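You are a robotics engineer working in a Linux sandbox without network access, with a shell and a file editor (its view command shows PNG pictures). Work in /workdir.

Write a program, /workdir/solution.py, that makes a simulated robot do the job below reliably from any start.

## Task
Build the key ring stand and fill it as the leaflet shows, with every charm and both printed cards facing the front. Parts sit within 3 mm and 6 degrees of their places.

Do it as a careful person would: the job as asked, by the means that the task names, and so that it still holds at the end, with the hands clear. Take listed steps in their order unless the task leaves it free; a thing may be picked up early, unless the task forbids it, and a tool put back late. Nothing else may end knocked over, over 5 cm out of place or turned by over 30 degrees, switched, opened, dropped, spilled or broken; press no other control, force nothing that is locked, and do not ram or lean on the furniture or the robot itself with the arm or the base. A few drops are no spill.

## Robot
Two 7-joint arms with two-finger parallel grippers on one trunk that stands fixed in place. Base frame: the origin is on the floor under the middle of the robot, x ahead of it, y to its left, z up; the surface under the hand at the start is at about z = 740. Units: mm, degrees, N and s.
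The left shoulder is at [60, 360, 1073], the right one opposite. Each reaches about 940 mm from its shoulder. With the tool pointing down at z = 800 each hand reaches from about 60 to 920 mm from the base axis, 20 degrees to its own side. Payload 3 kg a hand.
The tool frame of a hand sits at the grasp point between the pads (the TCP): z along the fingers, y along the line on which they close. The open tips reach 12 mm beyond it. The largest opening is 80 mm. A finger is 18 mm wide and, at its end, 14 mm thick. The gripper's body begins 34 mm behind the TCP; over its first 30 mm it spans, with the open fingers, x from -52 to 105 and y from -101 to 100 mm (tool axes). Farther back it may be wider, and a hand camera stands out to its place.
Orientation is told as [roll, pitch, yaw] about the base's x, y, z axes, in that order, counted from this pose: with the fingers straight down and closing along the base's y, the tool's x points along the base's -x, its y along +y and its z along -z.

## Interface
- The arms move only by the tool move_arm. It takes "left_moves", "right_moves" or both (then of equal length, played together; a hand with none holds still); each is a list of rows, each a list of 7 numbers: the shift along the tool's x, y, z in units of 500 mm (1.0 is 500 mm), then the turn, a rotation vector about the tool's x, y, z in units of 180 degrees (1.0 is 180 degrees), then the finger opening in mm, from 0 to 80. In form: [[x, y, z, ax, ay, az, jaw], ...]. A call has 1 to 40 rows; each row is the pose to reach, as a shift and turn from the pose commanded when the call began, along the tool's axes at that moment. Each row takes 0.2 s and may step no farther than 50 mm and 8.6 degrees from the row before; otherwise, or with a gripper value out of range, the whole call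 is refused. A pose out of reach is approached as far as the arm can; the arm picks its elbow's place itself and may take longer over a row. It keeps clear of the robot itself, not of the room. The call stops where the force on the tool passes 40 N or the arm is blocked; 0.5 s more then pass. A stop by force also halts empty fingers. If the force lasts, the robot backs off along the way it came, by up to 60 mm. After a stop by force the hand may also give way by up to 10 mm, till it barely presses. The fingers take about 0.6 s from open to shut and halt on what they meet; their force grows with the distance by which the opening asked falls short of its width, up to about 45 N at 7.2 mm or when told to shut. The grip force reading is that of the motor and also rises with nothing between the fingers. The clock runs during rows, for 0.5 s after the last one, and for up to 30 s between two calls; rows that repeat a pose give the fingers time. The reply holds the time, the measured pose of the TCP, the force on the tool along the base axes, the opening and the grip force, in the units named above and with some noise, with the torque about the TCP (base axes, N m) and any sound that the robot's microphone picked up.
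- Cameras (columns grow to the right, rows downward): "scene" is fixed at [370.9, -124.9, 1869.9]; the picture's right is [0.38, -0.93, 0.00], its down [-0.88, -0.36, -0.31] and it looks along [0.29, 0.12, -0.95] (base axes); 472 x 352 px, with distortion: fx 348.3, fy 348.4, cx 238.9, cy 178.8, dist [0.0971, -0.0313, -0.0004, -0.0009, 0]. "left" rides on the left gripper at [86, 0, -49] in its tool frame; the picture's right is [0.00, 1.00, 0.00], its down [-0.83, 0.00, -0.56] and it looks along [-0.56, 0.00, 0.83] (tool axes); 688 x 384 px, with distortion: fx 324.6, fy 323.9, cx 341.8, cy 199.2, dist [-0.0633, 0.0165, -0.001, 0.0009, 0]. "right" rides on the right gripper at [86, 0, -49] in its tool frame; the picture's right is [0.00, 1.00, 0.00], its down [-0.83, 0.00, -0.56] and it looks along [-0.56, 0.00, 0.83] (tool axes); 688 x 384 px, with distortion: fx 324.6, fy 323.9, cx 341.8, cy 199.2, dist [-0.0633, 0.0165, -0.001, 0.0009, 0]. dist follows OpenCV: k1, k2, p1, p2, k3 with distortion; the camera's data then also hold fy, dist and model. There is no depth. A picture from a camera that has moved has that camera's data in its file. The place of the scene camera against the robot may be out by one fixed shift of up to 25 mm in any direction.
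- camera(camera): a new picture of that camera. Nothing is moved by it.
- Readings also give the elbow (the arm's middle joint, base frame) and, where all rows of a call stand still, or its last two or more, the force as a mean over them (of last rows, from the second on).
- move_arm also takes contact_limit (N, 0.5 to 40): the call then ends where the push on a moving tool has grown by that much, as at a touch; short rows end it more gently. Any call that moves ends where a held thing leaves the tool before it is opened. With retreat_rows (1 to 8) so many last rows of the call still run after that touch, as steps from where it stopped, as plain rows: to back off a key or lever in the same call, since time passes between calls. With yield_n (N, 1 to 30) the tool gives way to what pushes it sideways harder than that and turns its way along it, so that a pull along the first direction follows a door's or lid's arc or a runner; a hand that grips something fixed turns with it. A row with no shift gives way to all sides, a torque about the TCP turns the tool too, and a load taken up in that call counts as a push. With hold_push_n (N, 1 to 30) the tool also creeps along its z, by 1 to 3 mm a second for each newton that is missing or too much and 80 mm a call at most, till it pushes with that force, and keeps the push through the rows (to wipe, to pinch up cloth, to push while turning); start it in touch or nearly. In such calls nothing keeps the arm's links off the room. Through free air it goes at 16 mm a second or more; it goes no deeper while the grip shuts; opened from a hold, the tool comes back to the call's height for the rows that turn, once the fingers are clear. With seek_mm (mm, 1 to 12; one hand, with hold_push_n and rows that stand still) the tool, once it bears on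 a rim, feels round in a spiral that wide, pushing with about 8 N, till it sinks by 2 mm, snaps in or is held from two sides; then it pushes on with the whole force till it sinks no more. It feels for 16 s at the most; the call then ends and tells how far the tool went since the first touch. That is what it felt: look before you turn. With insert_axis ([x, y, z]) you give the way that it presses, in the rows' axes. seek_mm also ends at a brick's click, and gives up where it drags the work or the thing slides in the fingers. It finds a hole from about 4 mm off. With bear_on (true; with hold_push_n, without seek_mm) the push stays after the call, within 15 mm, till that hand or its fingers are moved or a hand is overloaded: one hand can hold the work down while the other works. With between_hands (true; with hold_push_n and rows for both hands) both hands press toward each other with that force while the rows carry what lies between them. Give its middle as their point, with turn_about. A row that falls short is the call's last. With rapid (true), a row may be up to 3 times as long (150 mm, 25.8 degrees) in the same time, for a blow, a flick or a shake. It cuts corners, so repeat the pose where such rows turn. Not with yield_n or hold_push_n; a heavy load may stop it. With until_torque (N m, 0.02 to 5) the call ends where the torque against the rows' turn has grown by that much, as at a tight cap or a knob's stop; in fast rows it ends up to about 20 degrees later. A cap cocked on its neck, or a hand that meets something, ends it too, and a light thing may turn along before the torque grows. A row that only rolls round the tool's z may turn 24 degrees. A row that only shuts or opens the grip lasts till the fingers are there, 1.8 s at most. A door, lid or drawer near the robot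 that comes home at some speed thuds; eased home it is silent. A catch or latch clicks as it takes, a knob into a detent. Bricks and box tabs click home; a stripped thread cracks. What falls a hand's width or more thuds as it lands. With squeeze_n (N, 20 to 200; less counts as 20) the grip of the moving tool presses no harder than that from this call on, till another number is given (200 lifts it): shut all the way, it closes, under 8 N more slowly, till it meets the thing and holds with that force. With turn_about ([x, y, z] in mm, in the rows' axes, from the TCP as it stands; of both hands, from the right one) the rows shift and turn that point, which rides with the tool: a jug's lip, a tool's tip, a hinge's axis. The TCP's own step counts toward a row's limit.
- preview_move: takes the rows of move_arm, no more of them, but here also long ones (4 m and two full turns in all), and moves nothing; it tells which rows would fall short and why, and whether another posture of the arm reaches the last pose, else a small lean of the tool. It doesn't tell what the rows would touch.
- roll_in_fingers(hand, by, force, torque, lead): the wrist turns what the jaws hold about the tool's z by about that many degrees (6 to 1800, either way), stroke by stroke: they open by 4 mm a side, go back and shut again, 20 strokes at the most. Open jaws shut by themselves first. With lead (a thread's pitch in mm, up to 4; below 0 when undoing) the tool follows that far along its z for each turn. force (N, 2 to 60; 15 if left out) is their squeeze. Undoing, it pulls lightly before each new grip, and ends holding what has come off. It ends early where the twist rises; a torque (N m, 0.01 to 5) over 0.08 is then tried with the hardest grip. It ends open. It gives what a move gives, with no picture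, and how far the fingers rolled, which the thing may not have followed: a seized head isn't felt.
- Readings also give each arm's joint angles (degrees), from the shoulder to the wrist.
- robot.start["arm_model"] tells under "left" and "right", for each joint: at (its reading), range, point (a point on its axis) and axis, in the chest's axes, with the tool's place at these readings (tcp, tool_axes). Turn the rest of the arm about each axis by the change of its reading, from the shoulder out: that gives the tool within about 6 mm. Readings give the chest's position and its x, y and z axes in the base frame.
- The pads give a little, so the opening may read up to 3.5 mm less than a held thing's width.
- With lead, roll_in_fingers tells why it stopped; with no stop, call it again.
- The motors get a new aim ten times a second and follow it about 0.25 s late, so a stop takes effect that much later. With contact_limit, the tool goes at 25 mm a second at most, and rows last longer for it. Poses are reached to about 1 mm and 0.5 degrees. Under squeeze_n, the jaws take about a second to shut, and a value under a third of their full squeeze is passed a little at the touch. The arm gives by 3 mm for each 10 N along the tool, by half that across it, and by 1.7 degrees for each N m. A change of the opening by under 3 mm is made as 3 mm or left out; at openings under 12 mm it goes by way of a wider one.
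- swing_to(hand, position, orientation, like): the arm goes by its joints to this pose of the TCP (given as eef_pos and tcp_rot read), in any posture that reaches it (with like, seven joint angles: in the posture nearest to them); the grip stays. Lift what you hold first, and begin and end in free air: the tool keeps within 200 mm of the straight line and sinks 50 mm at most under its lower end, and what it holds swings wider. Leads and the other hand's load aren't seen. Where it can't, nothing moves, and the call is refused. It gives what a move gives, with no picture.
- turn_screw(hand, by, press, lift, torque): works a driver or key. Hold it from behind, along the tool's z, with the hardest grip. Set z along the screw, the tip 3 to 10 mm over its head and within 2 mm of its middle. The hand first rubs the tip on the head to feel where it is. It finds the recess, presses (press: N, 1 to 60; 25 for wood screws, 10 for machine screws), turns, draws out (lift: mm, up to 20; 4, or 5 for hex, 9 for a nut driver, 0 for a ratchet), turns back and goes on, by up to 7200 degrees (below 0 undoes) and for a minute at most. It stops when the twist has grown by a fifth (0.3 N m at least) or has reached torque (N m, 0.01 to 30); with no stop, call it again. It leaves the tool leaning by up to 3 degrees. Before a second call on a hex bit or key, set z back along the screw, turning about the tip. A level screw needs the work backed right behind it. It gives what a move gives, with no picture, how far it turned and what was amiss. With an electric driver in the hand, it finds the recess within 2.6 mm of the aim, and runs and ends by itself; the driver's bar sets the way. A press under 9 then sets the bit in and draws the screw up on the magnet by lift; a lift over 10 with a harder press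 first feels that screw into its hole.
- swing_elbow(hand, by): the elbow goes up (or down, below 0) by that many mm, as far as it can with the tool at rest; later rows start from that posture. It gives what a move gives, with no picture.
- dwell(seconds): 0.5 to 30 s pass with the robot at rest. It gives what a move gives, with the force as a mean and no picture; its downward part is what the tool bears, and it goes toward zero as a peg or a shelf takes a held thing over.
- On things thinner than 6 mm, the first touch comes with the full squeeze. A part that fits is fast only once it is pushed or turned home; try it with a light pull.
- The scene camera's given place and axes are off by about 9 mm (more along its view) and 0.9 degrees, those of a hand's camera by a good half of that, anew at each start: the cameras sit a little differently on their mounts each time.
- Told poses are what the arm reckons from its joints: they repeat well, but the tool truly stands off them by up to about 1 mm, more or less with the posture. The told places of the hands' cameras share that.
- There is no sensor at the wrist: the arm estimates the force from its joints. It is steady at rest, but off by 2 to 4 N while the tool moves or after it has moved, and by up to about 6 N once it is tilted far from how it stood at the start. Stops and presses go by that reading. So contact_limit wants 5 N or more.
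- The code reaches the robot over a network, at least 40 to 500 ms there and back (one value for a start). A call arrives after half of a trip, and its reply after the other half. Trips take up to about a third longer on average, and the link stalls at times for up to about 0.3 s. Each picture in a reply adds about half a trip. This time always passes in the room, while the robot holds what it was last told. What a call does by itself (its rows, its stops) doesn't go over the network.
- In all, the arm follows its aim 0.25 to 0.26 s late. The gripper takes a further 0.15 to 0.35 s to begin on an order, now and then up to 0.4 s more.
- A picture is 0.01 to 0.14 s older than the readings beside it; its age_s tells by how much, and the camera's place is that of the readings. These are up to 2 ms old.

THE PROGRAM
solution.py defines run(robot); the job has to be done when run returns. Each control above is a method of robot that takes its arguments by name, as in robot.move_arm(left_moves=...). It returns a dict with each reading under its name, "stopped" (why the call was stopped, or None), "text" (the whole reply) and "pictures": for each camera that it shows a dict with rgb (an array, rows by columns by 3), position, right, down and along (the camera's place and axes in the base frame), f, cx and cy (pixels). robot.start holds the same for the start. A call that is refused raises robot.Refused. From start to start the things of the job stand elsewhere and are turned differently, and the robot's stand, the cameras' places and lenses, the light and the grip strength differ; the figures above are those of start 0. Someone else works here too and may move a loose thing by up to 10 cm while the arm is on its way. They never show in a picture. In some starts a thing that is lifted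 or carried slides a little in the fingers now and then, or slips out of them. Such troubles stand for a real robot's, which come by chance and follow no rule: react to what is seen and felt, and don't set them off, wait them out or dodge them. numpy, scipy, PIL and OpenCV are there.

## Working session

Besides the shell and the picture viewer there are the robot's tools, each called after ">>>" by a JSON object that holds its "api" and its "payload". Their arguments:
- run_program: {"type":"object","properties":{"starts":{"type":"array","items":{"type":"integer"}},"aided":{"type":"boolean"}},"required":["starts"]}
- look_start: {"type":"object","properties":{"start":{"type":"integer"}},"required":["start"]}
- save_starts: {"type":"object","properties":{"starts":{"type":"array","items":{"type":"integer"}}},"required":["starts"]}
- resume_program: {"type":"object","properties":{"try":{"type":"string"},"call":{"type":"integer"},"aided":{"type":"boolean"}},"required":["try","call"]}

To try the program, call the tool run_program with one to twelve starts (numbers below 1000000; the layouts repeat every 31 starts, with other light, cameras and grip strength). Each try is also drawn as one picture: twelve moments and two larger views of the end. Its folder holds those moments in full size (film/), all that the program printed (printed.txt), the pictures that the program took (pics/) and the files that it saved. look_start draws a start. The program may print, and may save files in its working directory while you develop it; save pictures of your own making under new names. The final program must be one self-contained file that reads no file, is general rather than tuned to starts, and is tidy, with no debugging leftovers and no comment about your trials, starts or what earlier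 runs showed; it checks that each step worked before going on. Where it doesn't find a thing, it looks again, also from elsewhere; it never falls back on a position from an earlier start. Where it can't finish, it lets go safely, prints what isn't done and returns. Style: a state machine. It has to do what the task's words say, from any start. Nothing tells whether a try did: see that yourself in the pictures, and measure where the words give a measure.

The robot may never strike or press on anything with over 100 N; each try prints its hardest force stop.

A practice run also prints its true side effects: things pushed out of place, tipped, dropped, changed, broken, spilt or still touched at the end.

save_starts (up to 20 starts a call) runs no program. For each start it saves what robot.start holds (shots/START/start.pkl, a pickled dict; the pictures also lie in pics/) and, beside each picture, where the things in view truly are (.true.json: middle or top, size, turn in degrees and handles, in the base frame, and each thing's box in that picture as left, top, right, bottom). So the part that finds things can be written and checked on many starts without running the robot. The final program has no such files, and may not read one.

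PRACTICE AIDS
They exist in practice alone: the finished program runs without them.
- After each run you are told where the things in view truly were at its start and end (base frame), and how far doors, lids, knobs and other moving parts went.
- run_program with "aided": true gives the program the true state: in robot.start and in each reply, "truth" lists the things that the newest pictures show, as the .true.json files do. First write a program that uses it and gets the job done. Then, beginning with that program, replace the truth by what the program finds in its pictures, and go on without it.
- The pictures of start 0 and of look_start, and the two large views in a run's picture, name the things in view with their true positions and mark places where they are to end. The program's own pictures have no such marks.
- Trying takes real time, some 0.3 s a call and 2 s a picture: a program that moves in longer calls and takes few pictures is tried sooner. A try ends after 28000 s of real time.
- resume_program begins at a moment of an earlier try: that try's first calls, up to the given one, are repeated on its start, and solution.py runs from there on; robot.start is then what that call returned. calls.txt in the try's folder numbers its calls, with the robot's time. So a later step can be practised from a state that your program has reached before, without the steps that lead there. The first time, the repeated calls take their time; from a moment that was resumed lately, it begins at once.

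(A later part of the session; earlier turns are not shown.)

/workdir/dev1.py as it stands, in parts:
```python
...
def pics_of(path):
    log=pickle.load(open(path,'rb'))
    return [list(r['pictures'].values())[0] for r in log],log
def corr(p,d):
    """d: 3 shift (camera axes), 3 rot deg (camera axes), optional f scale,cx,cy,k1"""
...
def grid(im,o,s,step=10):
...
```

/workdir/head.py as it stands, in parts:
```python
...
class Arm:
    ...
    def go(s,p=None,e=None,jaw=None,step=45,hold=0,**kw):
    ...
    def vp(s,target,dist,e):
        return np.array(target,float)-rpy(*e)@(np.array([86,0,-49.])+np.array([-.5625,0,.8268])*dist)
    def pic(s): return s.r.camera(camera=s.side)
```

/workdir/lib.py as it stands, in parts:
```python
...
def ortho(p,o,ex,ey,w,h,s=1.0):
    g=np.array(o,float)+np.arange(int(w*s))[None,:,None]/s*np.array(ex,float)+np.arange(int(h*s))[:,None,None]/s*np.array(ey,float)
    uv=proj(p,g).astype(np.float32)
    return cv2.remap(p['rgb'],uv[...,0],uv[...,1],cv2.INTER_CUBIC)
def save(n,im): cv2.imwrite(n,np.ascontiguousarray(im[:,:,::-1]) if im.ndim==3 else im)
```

View /workdir/v/a.png

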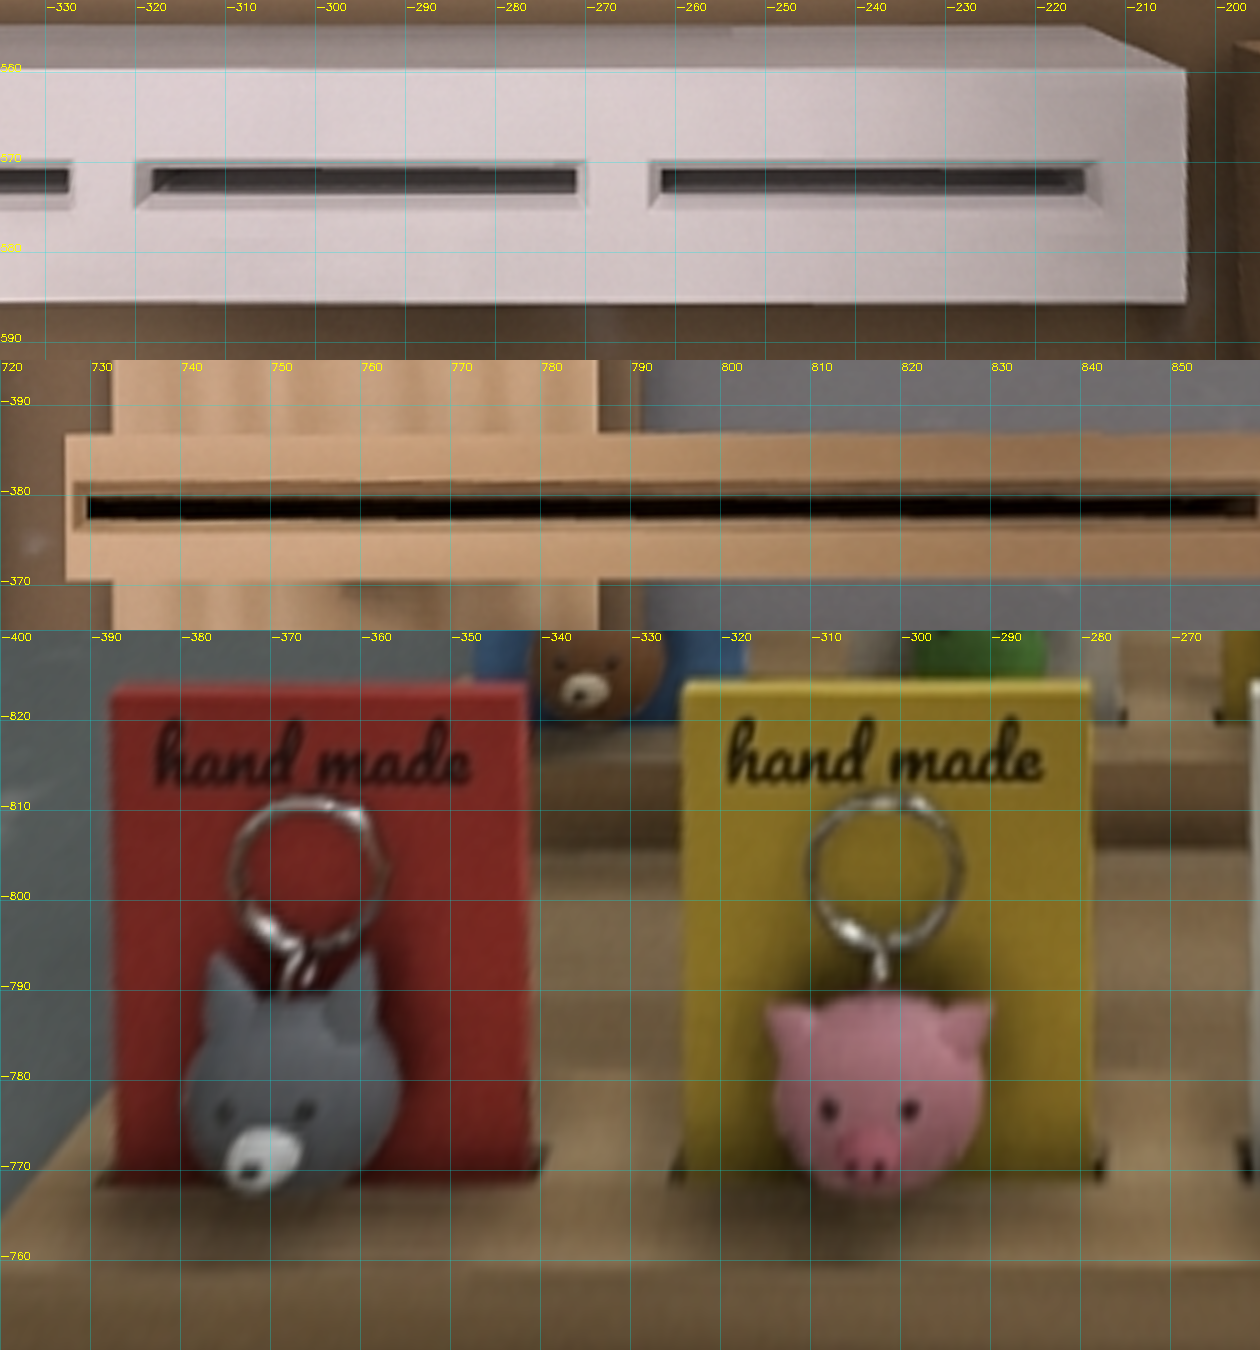

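View /workdir/v/b.png

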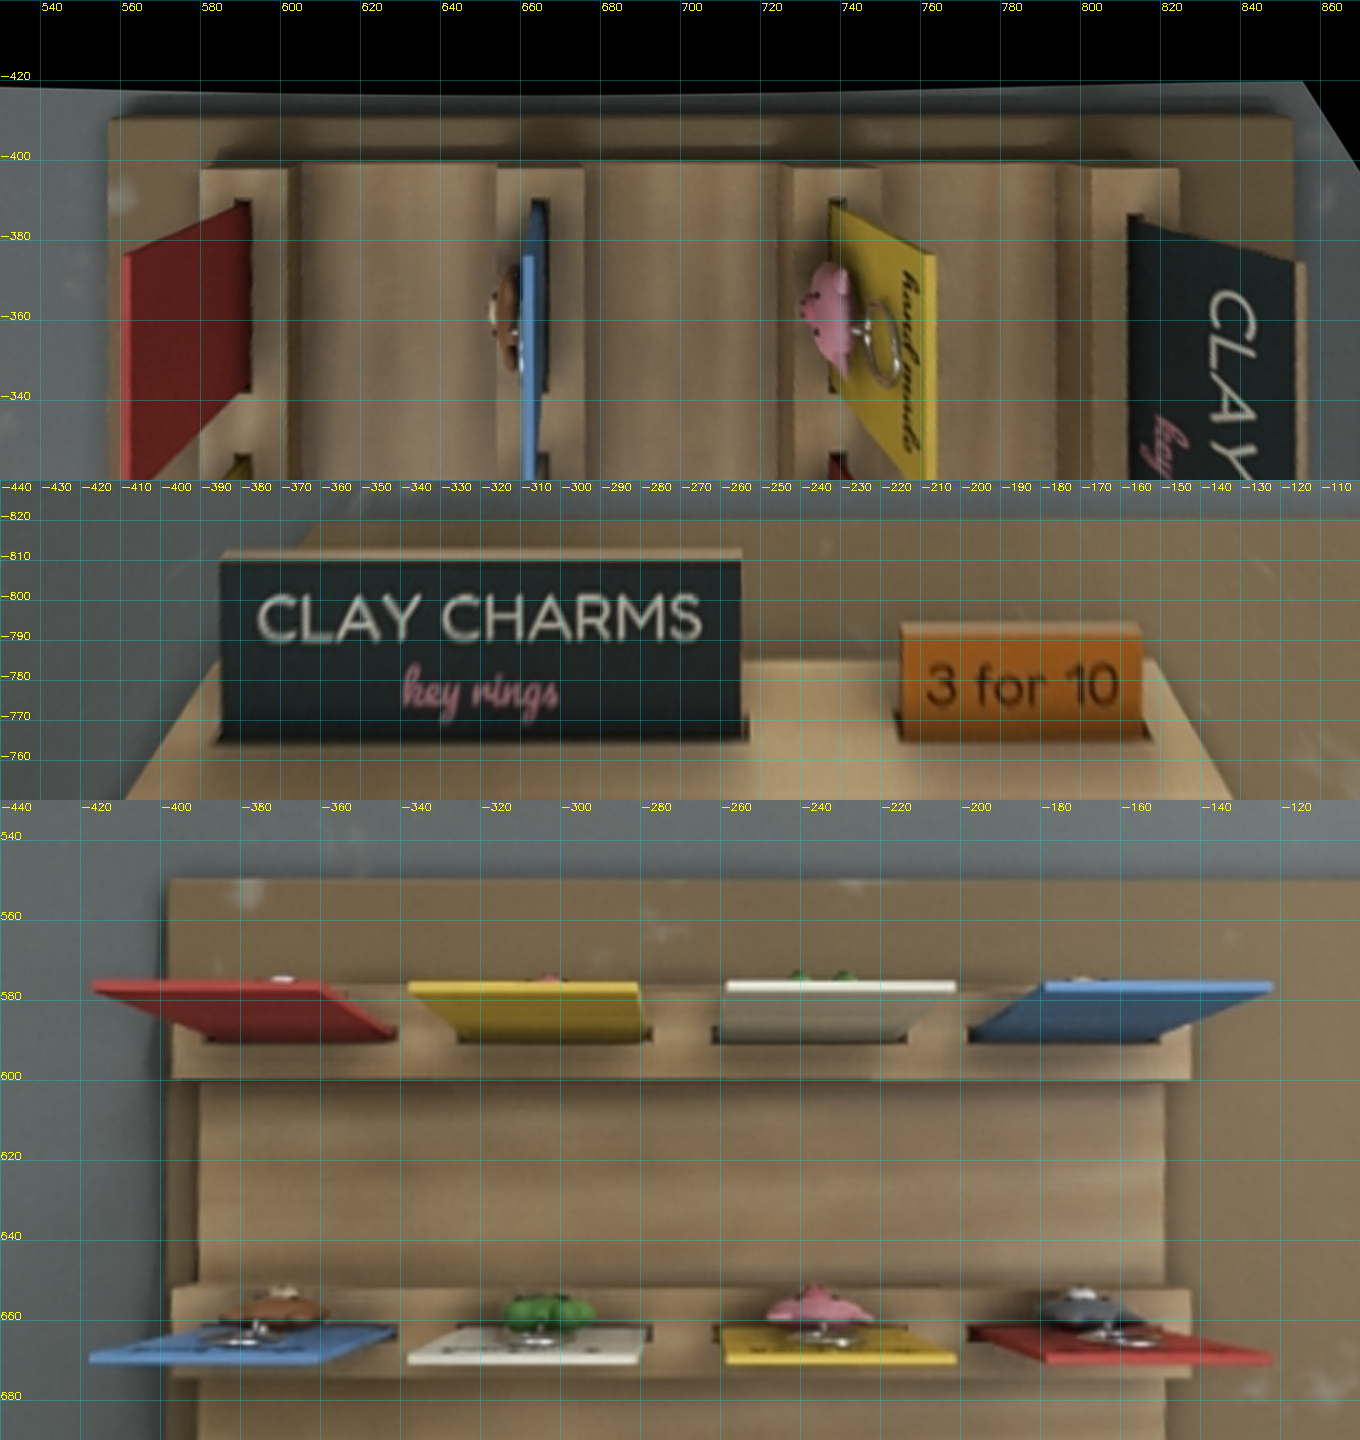

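```bash
cd /workdir; cat head.py > solution.py; cat >> solution.py <<'E'
def run(robot):
    L=Arm(robot,'left');R=Arm(robot,'right')
    log=[]
    def snap(A):
        r=A.pic();r['Rp']=R.mp.copy();r['Re']=R.me.copy();r['Lp']=L.mp.copy();r['Le']=L.me.copy();log.append(r)
    R.go([600,-170,1000],[0,0,0])
    e=[0,-56,-90];L.go(L.vp([600,-170,1040],330,e),e,hold=2);snap(L)
    R.go(e=[0,0,90],hold=2);snap(L)
    R.go(e=[0,0,90],jaw=2,hold=4);snap(L)
    R.go(e=[0,0,180],hold=2);snap(L)
    R.go(e=[0,0,-90],hold=2);snap(L)
    R.go(e=[0,50,-90],hold=2);snap(L)
    # side
    R.go([795,-229,900],[0,0,0],jaw=30);R.go([795,-229,803],hold=1);snap(R);R.go(jaw=0,hold=3);print('side',R.gap,R.F,R.rep['right_grasp_force']);snap(R)
    R.go([795,-229,830],step=8);print(R.F,R.rep['stopped']);R.go([795,-229,900]);snap(R)
    R.go([620,-60,1020],hold=2);snap(L);print(robot.dwell(seconds=1)['text'])
    R.go(e=[0,0,60],hold=2);snap(L)
    R.go([795,-229,900],[0,0,0]);R.go([795,-229,820]);R.go([795,-229,802.5],contact_limit=8);print(R.mp,R.F);R.go(jaw=30,hold=3);R.go([795,-229,1010])
    # post
    R.go([795,-379,1010],jaw=40);R.go([795,-379,938]);R.go(jaw=0,hold=3);print('post',R.gap);snap(R);R.go([795,-379,1100],step=25);snap(R)
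    R.go([600,-60,1180],hold=2);snap(L);R.go([795,-379,1100]);R.go([795,-379,955]);R.go([795,-379,937.5],contact_limit=8);print(R.mp,R.F);R.go(jaw=40,hold=3);R.go([795,-379,1020])
    # rail
    R.go([572,-324,1020],[0,0,90],jaw=42);R.go([572,-324,765]);R.go(jaw=0,hold=3);print('rail',R.gap);snap(R);R.go([572,-324,900]);snap(R)
    R.go([600,-120,1060],[0,0,90]);R.go(e=[60,0,0],hold=2);snap(L)
    R.go([680,-50,1060],hold=2);snap(L)
    pickle.dump(log,open('log.pkl','wb'))
E
```

```text
(no output)
```

>>> {"api": "run_program", "payload": {"starts": [15,23]}}

```text
start 15: the program ran to its end; ended at 88 s after 55 calls; force stops 0; side effects: di rail0 is still touched; picture: runs/009_start15/film.png
truly, at the start (base frame, mm): key ring stand base middle [660.0, -18.0, 759.0], turned -178.0 degrees; stepped side middle [795.0, -230.0, 802.0], turned -90.0 degrees; stepped side middle [795.0, -300.0, 802.0], turned -90.0 degrees; slotted rail middle [572.0, -325.0, 761.0], turned -90.0 degrees; slotted rail middle [629.0, -325.0, 761.0], turned -90.0 degrees; slotted rail middle [686.0, -325.0, 761.0], turned -90.0 degrees; carded pig key ring middle [659.0, 238.0, 791.0], turned -90.0 degrees; carded pig key ring middle [584.0, 302.0, 791.0], turned -90.0 degrees; carded pig key ring middle [734.0, 366.0, 791.0], turned -90.0 degrees; carded bear key ring middle [584.0, 174.0, 791.0], turned -90.0 degrees; carded bear key ring middle [734.0, 238.0, 791.0], turned -90.0 degrees; carded bear key ring middle [659.0, 366.0, 791.0], turned -90.0 degrees; carded cat key ring middle [584.0, 366.0, 791.0], turned -90.0 degrees; carded cat key ring middle [659.0, 174.0, 791.0], turned -90.0 degrees; carded cat key ring middle [734.0, 302.0, 791.0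], turned -90.0 degrees; carded frog key ring middle [659.0, 302.0, 791.0], turned -90.0 degrees
truly, at the end (base frame, mm): key ring stand base middle [660.0, -18.0, 759.0], turned -178.0 degrees; stepped side middle [795.0, -229.0, 802.0], turned -90.0 degrees; stepped side middle [795.0, -300.0, 802.0], turned -90.0 degrees; slotted rail middle [678.0, -47.0, 1058.0], turned 180.0 degrees; slotted rail middle [629.0, -325.0, 761.0], turned -90.0 degrees; slotted rail middle [686.0, -325.0, 761.0], turned -90.0 degrees; carded pig key ring middle [659.0, 238.0, 791.0], turned -90.0 degrees; carded bear key ring middle [584.0, 174.0, 791.0], turned -90.0 degrees; carded bear key ring middle [734.0, 238.0, 791.0], turned -90.0 degrees; carded cat key ring middle [659.0, 174.0, 791.0], turned -90.0 degrees; carded frog key ring middle [734.0, 174.0, 791.0], turned -90.0 degrees; carded frog key ring middle [584.0, 238.0, 791.0], turned -90.0 degrees; sign post middle [795.0, -379.0, 851.0], turned 0.0 degrees; black sign middle [815.0, 320.0, 785.0], turned -90.0 degrees; orange price card middle [815.0, 185.0, 776.0], turned -90.0 degrees; key ring ware board middle [710.0, -30.0, 744.0], turned -90.0 degrees
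side 8.6 [-0.7 -0.4  1.2] 24.9
[ 1.  -1.2 -0.1] None
time: 40.8
left_eef_pos: [599.9, 71.3, 1083.1]
left_tcp_rot: [0.0, -56.1, -89.7]
left_wrist_force: [-0.7, -1.7, 1.4]
left_mean force: [-0.78, -1.67, 1.35]
left_moment: [0.24, -0.08, -0.04]
left_finger_gap: 80.0
left_grasp_force: 0.0
left_joint angles: [37.0, 6.6, -21.3, 118.4, 69.9, 60.9, -114.1]
left_elbow: [168.0, 315.9, 1377.9]
right_eef_pos: [620.0, -60.3, 1019.9]
right_tcp_rot: [0.1, 0.0, 0.0]
right_wrist_force: [-2.3, -2.5, 1.8]
right_mean force: [-2.35, -2.45, 1.69]
right_moment: [0.5, -0.23, -0.05]
right_finger_gap: 8.6
right_grasp_force: 25.1
right_joint angles: [24.6, 17.6, 3.9, 102.7, -1.3, 59.7, 28.9]
right_elbow: [216.0, -281.9, 1349.1]
chest position: [-0.0, 0.1, 1073.1]
chest axes: [[1.0, 0.0, 0.0], [0.0, 1.0, 0.0], [0.0, 0.0, 1.0]]
STOP stopped in row 1 (right hand): the force on the tool changed by as much as was asked; the commanded pose now lies on the row's line, as far along as the tool got []
[ 795.1 -229.3  803.4] [-1.2 -1.4  2.5]
post 15.8
[ 794.7 -379.2  937.1] [ 0.3 -1.8  0.3]
rail 25.9

start 23: the program ran to its end; ended at 81 s after 55 calls; force stops 0; side effects: di rail0 is still touched; picture: runs/009_start23/film.png
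truly, at the start (base frame, mm): key ring stand base middle [732.0, -56.0, 759.0], turned 175.0 degrees; stepped side middle [795.0, -230.0, 802.0], turned -90.0 degrees; stepped side middle [795.0, -300.0, 802.0], turned -90.0 degrees; slotted rail middle [572.0, -325.0, 761.0], turned -90.0 degrees; slotted rail middle [629.0, -325.0, 761.0], turned -90.0 degrees; slotted rail middle [686.0, -325.0, 761.0], turned -90.0 degrees; carded pig key ring middle [659.0, 238.0, 791.0], turned -90.0 degrees; carded pig key ring middle [584.0, 302.0, 791.0], turned -90.0 degrees; carded pig key ring middle [734.0, 366.0, 791.0], turned -90.0 degrees; carded bear key ring middle [584.0, 174.0, 791.0], turned -90.0 degrees; carded bear key ring middle [734.0, 238.0, 791.0], turned -90.0 degrees; carded bear key ring middle [659.0, 366.0, 791.0], turned -90.0 degrees; carded cat key ring middle [584.0, 366.0, 791.0], turned -90.0 degrees; carded cat key ring middle [659.0, 174.0, 791.0], turned -90.0 degrees; carded cat key ring middle [734.0, 302.0, 791.0], turned -90.0 degrees; carded frog key ring middle [659.0, 302.0, 791.0], turned -90.0 degrees
truly, at the end (base frame, mm): key ring stand base middle [732.0, -56.0, 759.0], turned 175.0 degrees; stepped side middle [795.0, -229.0, 802.0], turned -90.0 degrees; stepped side middle [795.0, -299.0, 802.0], turned -90.0 degrees; slotted rail middle [678.0, -45.0, 1058.0], turned -180.0 degrees; slotted rail middle [629.0, -325.0, 761.0], turned -90.0 degrees; slotted rail middle [686.0, -325.0, 761.0], turned -90.0 degrees; carded pig key ring middle [659.0, 238.0, 791.0], turned -90.0 degrees; carded bear key ring middle [734.0, 238.0, 791.0], turned -90.0 degrees; carded cat key ring middle [659.0, 174.0, 791.0], turned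 -90.0 degrees; carded frog key ring middle [734.0, 174.0, 791.0], turned -90.0 degrees; sign post middle [795.0, -378.0, 851.0], turned 0.0 degrees; black sign middle [815.0, 320.0, 785.0], turned -90.0 degrees; orange price card middle [815.0, 185.0, 776.0], turned -90.0 degrees; key ring ware board middle [710.0, -30.0, 744.0], turned -90.0 degrees; card holder middle [703.0, 270.0, 759.0], turned -90.0 degrees; parts holder middle [795.0, -319.0, 759.0], turned -90.0 degrees
side 8.6 [-2.1 -3.   1.4] 20.8
[ 0.1 -1.6 -0.8] None
time: 37.6
left_eef_pos: [599.5, 71.7, 1082.9]
left_tcp_rot: [0.1, -56.1, -90.0]
left_wrist_force: [0.3, 0.3, -1.1]
left_mean force: [0.26, 0.3, -1.07]
left_moment: [-0.23, -0.11, -0.14]
left_finger_gap: 79.9
left_grasp_force: 0.1
left_joint angles: [36.1, 6.6, -20.4, 118.4, 69.7, 61.0, -114.2]
left_elbow: [167.9, 317.0, 1378.1]
right_eef_pos: [619.4, -59.8, 1020.4]
right_tcp_rot: [0.1, 0.1, -0.1]
right_wrist_force: [0.7, 0.6, 1.1]
right_mean force: [0.65, 0.6, 1.05]
right_moment: [-0.14, 0.01, 0.06]
right_finger_gap: 8.6
right_grasp_force: 21.6
right_joint angles: [27.7, 17.5, 0.6, 102.7, -0.1, 59.8, 28.4]
right_elbow: [213.9, -279.0, 1350.2]
chest position: [0.1, -0.2, 1072.9]
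chest axes: [[1.0, 0.0, 0.0], [0.0, 1.0, 0.0], [0.0, 0.0, 1.0]]
[ 795.  -228.9  803. ] [ 1.2 -3.2  1.8]
post 15.9
[ 794.8 -378.6  937.6] [-1.   1.   3.9]
rail 25.9
```

```bash
cd /workdir; ls runs; python3 - <<'E'
from lib import *
import glob
log=pickle.load(open(sorted(glob.glob('runs/*_start15'))[-1]+'/log.pkl','rb'))
ims=[list(r['pictures'].values())[0]['rgb'][::-1,::-1] for r in log]
print(len(ims))
ims+=[ims[0]*0]*3
save(f'v/sv0.png',np.vstack([np.hstack(ims[i:i+2]) for i in range(0,6,2)]))
save(f'v/sv1.png',np.vstack([np.hstack([ims[i],ims[j]]) for i,j in ((8,9),(10,12),(13,15),(16,17))]))
E
```

```text
002_start1
005_start1
006_start1
007_start15
008_start15
009_start15
009_start23
18
```

View /workdir/v/sv0.png

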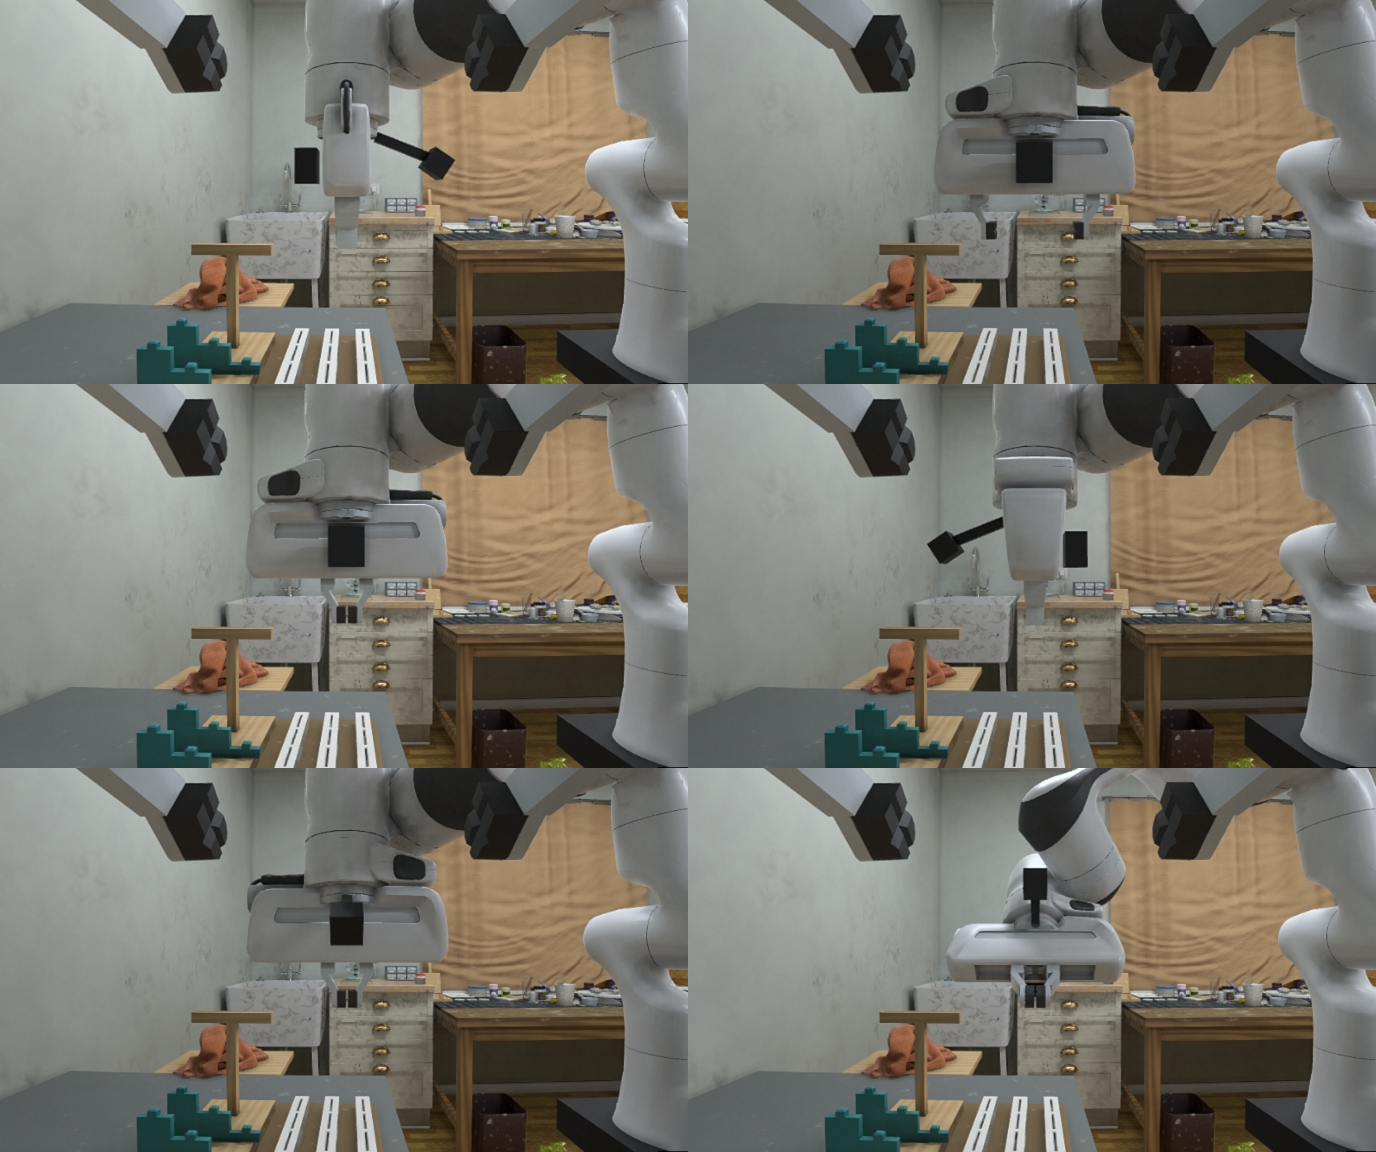

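View /workdir/v/sv1.png

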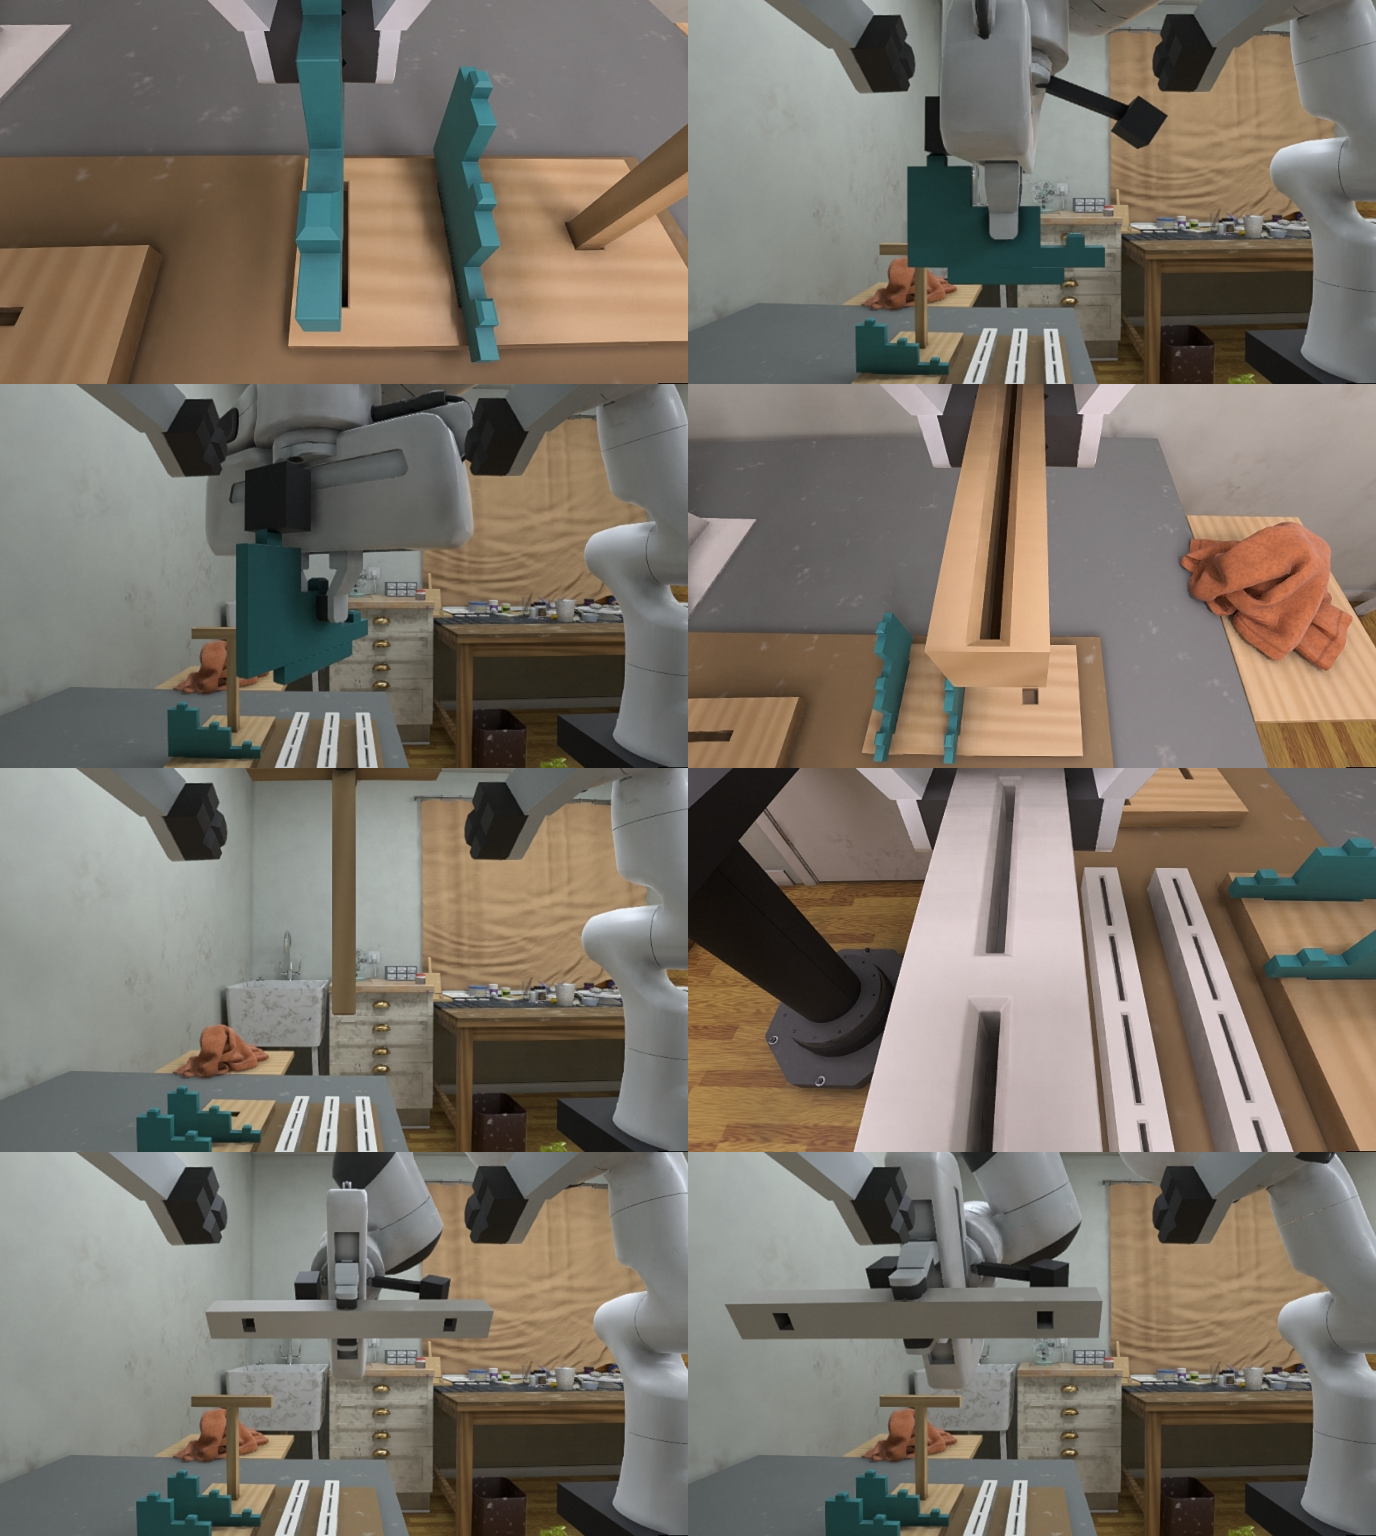

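```bash
cd /workdir; python3 - <<'E'
from dev1 import *
np.set_printoptions(precision=2,suppress=True,linewidth=200)
P,log=pics_of('runs/009_start15/log.pkl')
cl=np.load('calL.npy')
R0=np.diag([-1.,1.,-1.])
def TR(i): return log[i]['Rp'],Rot.from_euler('xyz',log[i]['Re'],degrees=True).as_matrix()@R0
t,R=TR(0);a=grid(ortho(corr(P[0],cl),t+R@[-70,0,-170],R[:,0],R[:,2],190,190,3.5),(-70,-170),3.5)
b=grid(ortho(corr(P[0],cl),t+R@[-70,90,-170],R[:,0],R[:,2],190,190,3.5),(-70,-170),3.5)
t,R=TR(2);c=grid(ortho(corr(P[2],cl),t+R@[-15,-110,-170],R[:,1],R[:,2],220,190,3.5),(-110,-170),3.5)
t,R=TR(9);d=grid(ortho(corr(P[9],cl),t+R@[-70,4.5,-5],R[:,0],R[:,2],120,60,4.6),(-70,-5),4.6)
t,R=TR(13);e=grid(ortho(corr(P[13],cl),t+R@[-15,8,160],R[:,0],R[:,2],30,30,9),(-15,160),9,5)
t,R=TR(17);f=grid(ortho(corr(P[17],cl),t+R@[65,-20,16],R[:,0],R[:,1],36,40,9),(65,-20),9,5)
im=np.zeros((1340,1340,3),np.uint8)
def put(x,y,z): im[y:y+z.shape[0],x:x+z.shape[1]]=z
put(0,0,a);put(670,0,b);put(0,670,c);put(780,670,d);put(780,960,e[:,:230]);put(1012,960,f)
save('v/a.png',im)
E
```

```text
(no output)
```

View /workdir/v/a.png

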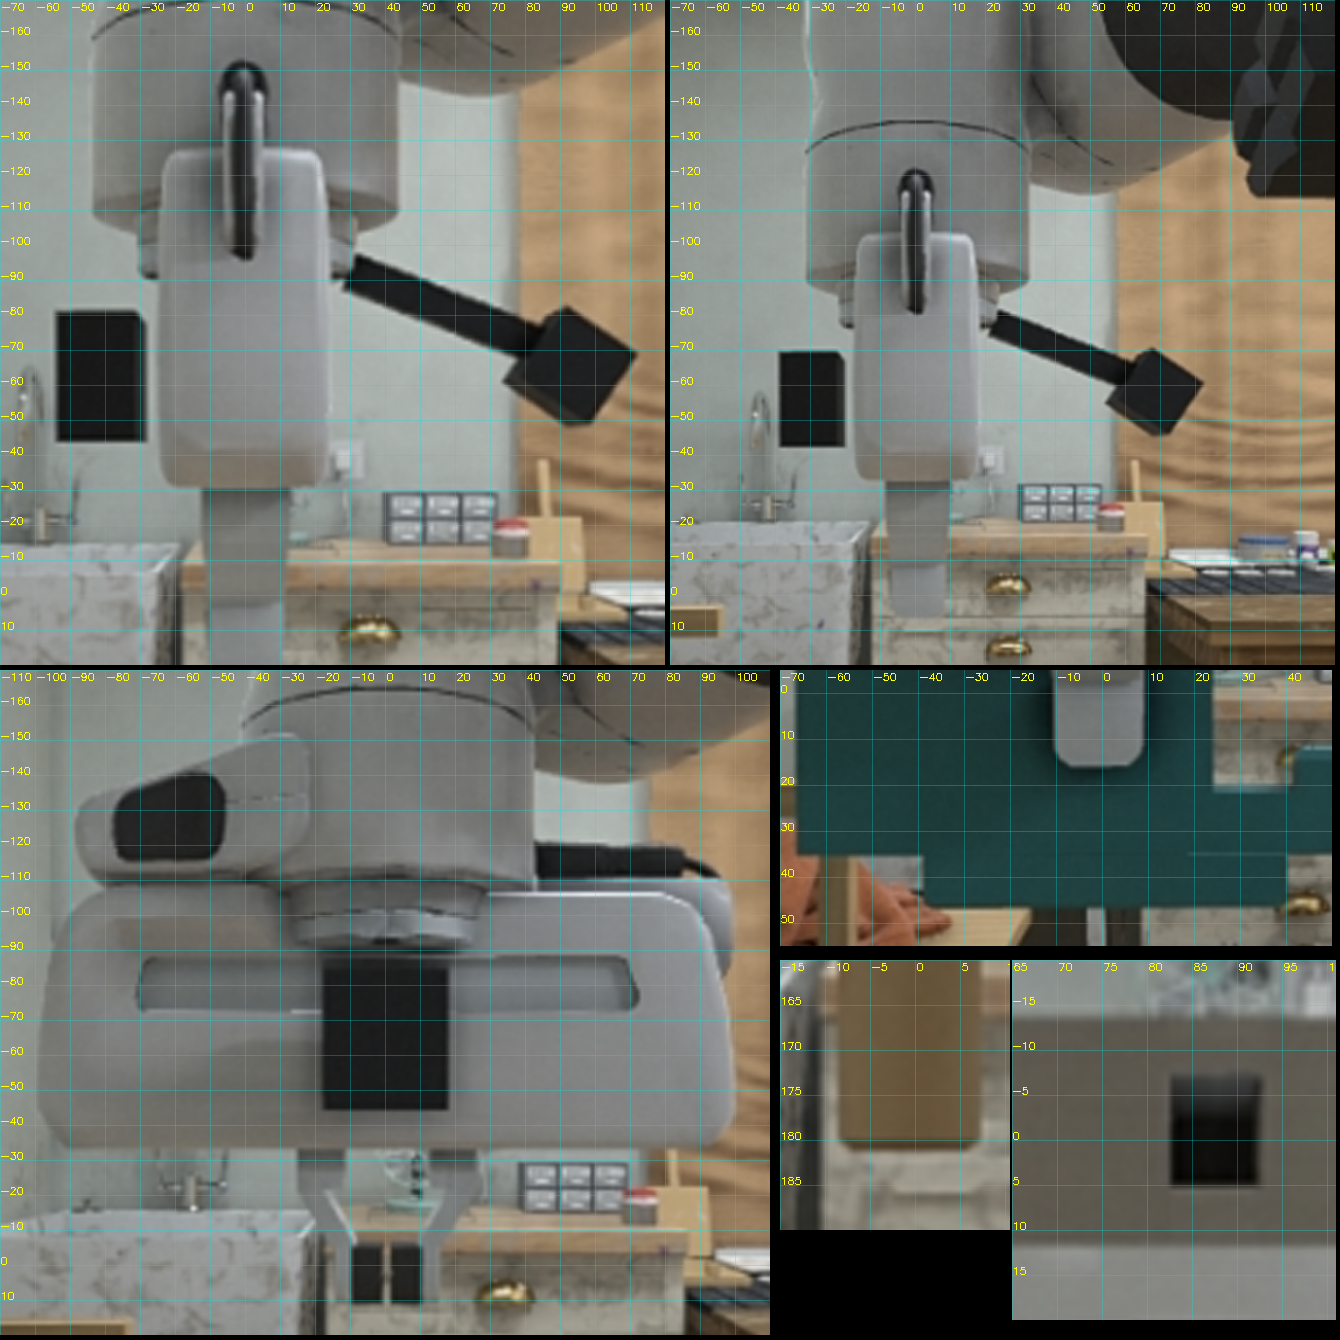

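```bash
cd /workdir; pip list 2>/dev/null | head -30; cat head.py > solution.py; cat >> solution.py <<'E'
def run(robot):
    np.set_printoptions(precision=2,suppress=True)
    L=Arm(robot,'left');R=Arm(robot,'right')
    def g(A,*a,**k):
        t=A.rep['time'];r=A.go(*a,**k);print(A.p,A.e,'err',A.mp-A.p,A.me-A.e,'F',A.F,'gap',A.gap,'dt %.1f'%(r['time']-t),r[A.side+'_joint angles'][6]);return r
    g(R,[700,-130,900],[0,0,0],jaw=20);g(R);g(R,[700.5,-130,900]);g(R,[701,-130,900]);g(R,[700,-130,900]);g(R,[700,-129.5,900]);g(R,[700,-129,900]);g(R,[700,-130,900])
    g(R,[700,-130,885],step=2);g(R,[700,-130,900]);g(R,[700,-130,885],step=2,contact_limit=5)
    g(R,[795,-229,900]);g(R,[795,-229,809]);g(R,jaw=0);g(R,[795,-229,830],step=10)
    print('rim');g(R,[795,-226,824]);g(R,[795,-226,817],step=1,contact_limit=5);print(R.rep['text']);g(R);g(R,[795,-226,824])
    g(R,[795,-226,818],step=1);g(R,[795,-226,816],step=1);g(R,[795,-226,824]);
    print('chamfer');g(R,[795,-228,824]);g(R,[795,-228,818],step=1);g(R,[795,-228,809],step=2);g(R,[795,-228,806],step=2);g(R,[795,-228,809]);g(R,jaw=20);g(R,[795,-229,900])
    g(R,[650,-140,950],[0,0,-90]);g(R,[680,-135,860],[0,0,-90])
    g(R,[680,-140,900],[0,-70,-90]);g(R,[680,-80,880],[0,-70,-90]);g(R,[728,-80,905],[0,-70,-90]);print(R.rep['text']);g(R,[600,-400,1050],[0,0,0])
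    g(L,[587,186,850],[0,0,-90],jaw=12);g(L,[587,186,824]);g(L,jaw=0);print(L.rep['text']);g(L,[587,186,850]);L.pic();g(L,[590,186,838]);g(L,[590,186,824],step=2,contact_limit=5);g(L,jaw=10);g(L,[590,186,900]);L.pic()
    g(L,[680,-127,900]);g(L,[680,100,960],[0,0,0]);g(L,[680,80,900],[0,-70,90]);g(L,[680,20,880]);g(L,[728,20,905]);print(L.rep['text'])
E
```

```text
(no output)
```

>>> {"api": "run_program", "payload": {"starts": [9]}}

```text
start 9: the program ran to its end; ended at 66 s after 50 calls; force stops 0; side effects: none; picture: runs/010_start9/film.png
truly, at the start (base frame, mm): key ring stand base middle [735.0, -30.0, 759.0], turned -90.0 degrees; stepped side middle [795.0, -230.0, 802.0], turned -90.0 degrees; stepped side middle [795.0, -300.0, 802.0], turned -90.0 degrees; slotted rail middle [572.0, -325.0, 761.0], turned -90.0 degrees; slotted rail middle [629.0, -325.0, 761.0], turned -90.0 degrees; slotted rail middle [686.0, -295.0, 761.0], turned -94.0 degrees; carded pig key ring middle [659.0, 238.0, 791.0], turned -90.0 degrees; carded pig key ring middle [584.0, 302.0, 791.0], turned -90.0 degrees; carded pig key ring middle [734.0, 366.0, 791.0], turned -90.0 degrees; carded bear key ring middle [584.0, 174.0, 791.0], turned -90.0 degrees; carded bear key ring middle [734.0, 238.0, 791.0], turned -90.0 degrees; carded bear key ring middle [659.0, 366.0, 791.0], turned -90.0 degrees; carded cat key ring middle [584.0, 366.0, 791.0], turned -90.0 degrees; carded cat key ring middle [659.0, 174.0, 791.0], turned -90.0 degrees; carded cat key ring middle [734.0, 302.0, 791.0], turned -90.0 degrees; carded frog key ring middle [659.0, 302.0, 791.0], turned -90.0 degrees
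truly, at the end (base frame, mm): key ring stand base middle [735.0, -30.0, 759.0], turned -90.0 degrees; stepped side middle [795.0, -228.0, 802.0], turned -90.0 degrees; stepped side middle [795.0, -298.0, 802.0], turned -90.0 degrees; slotted rail middle [572.0, -325.0, 761.0], turned -90.0 degrees; slotted rail middle [629.0, -325.0, 761.0], turned -90.0 degrees; slotted rail middle [686.0, -295.0, 761.0], turned -94.0 degrees; carded pig key ring middle [657.0, 238.0, 791.0], turned -90.0 degrees; carded bear key ring middle [582.0, 174.0, 791.0], turned -90.0 degrees; carded bear key ring middle [732.0, 238.0, 791.0], turned -90.0 degrees; carded cat key ring middle [657.0, 174.0, 791.0], turned -90.0 degrees; carded frog key ring middle [732.0, 174.0, 791.0], turned -90.0 degrees; carded frog key ring middle [582.0, 238.0, 791.0], turned -90.0 degrees; sign post middle [795.0, -378.0, 851.0], turned 0.0 degrees; black sign middle [814.0, 319.0, 785.0], turned -90.0 degrees; orange price card middle [813.0, 184.0, 776.0], turned -90.0 degrees; key ring ware board middle [710.0, -30.0, 744.0], turned -90.0 degrees
est axes: [[1.0, 0.0, 0.0], [0.0, 1.0, 0.0], [0.0, 0.0, 1.0]]
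[587. 186. 850.] [  0.   0. -90.] err [ 0.   0.1 -0.8] [-0.1  0.1  0.1] F [-0.2  0.4 -1.1] gap 1.1 dt 0.7 -66.4
[590. 186. 838.] [  0.   0. -90.] err [-0.1  0.4  0.3] [-0.1  0.1  0.1] F [-1.   0.   0.5] gap 1.1 dt 0.9 -66.2
STOP stopped in row 3 (left hand): the force on the tool changed by as much as was asked; the commanded pose now lies on the row's line, as far along as the tool got []
[590.2 186.7 835.4] [ -0.1   0.1 -89.9] err [0. 0. 0.] [0. 0. 0.] F [-1.4  0.7  0.8] gap 1.1 dt 1.2 -66.1
[590.2 186.7 835.4] [ -0.1   0.1 -89.9] err [ 0.  -0.1  0. ] [0. 0. 0.] F [-1.4  0.7  0.4] gap 10.1 dt 1.5 -66.1
[590. 186. 900.] [ -0.1   0.1 -89.9] err [-0.3  0.1 -0.1] [ 0.  -0.1  0. ] F [-1.   0.8 -1.2] gap 10.1 dt 0.9 -67.9
[ 680. -127.  900.] [ -0.1   0.1 -89.9] err [-0.5 -1.1  0.2] [-0.1  0.1  0. ] F [-0.9  0.2 -1.1] gap 10.1 dt 2.4 -47.3
[680. 100. 960.] [0. 0. 0.] err [-0.8 -0.8 -0.2] [-0.3 -0.3 -0.1] F [ 0.3 -0.4 -1.2] gap 10.1 dt 3.0 22.0
[680.  80. 900.] [  0. -70.  90.] err [-0.4 -0.5 -0.4] [-0.5  0.1  0.1] F [-1.7 -0.8 -0.9] gap 10.1 dt 3.7 118.3
STOP None ['left hand out of reach, approached as far as the arm can: row 1 (row 1: the arm is stretched; short by 22.0 mm and 0.0 degrees)']
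[678.7  70.  896.8] [ -0.8 -69.8  90.7] err [0. 0. 0.] [0. 0. 0.] F [-2.3 -2.9 -0.1] gap 10.1 dt 1.0 117.0
STOP None ['left hand out of reach, approached as far as the arm can: row 1 (row 1: the arm is stretched; short by 35.0 mm and 0.0 degrees)']
[678.7  69.9 896.3] [ -0.7 -69.8  90.6] err [0. 0. 0.] [0. 0. 0.] F [-1.4 -2.3 -0.1] gap 10.1 dt 0.9 116.5
time: 66.3
left_eef_pos: [678.7, 69.9, 896.3]
left_tcp_rot: [-0.7, -69.8, 90.6]
left_wrist_force: [-1.4, -2.3, -0.1]
left_moment: [0.21, -0.39, -0.11]
left_finger_gap: 10.1
left_grasp_force: 0.1
left_joint angles: [51.2, 85.2, -44.5, 26.3, -14.1, 113.9, 116.5]
left_elbow: [304.9, 147.0, 1040.9]
left hand out of reach, approached as far as the arm can: row 1 (row 1: the arm is stretched; short by 35.0 mm and 0.0 degrees)
right_eef_pos: [599.5, -399.5, 1051.1]
right_tcp_rot: [-0.1, 0.0, -0.1]
right_wrist_force: [2.1, 1.9, 0.0]
right_moment: [-0.23, 0.17, -0.07]
right_finger_gap: 19.6
right_grasp_force: 0.0
right_joint angles: [63.2, 0.1, -67.4, 121.5, 0.1, 58.5, -4.1]
right_elbow: [143.0, -365.0, 1388.9]
left joints allow a turn about the tool's z of: [330.0, 0.0]
chest position: [-0.0, -0.1, 1073.1]
chest axes: [[1.0, 0.0, 0.0], [0.0, 1.0, 0.0], [0.0, 0.0, 1.0]]
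```

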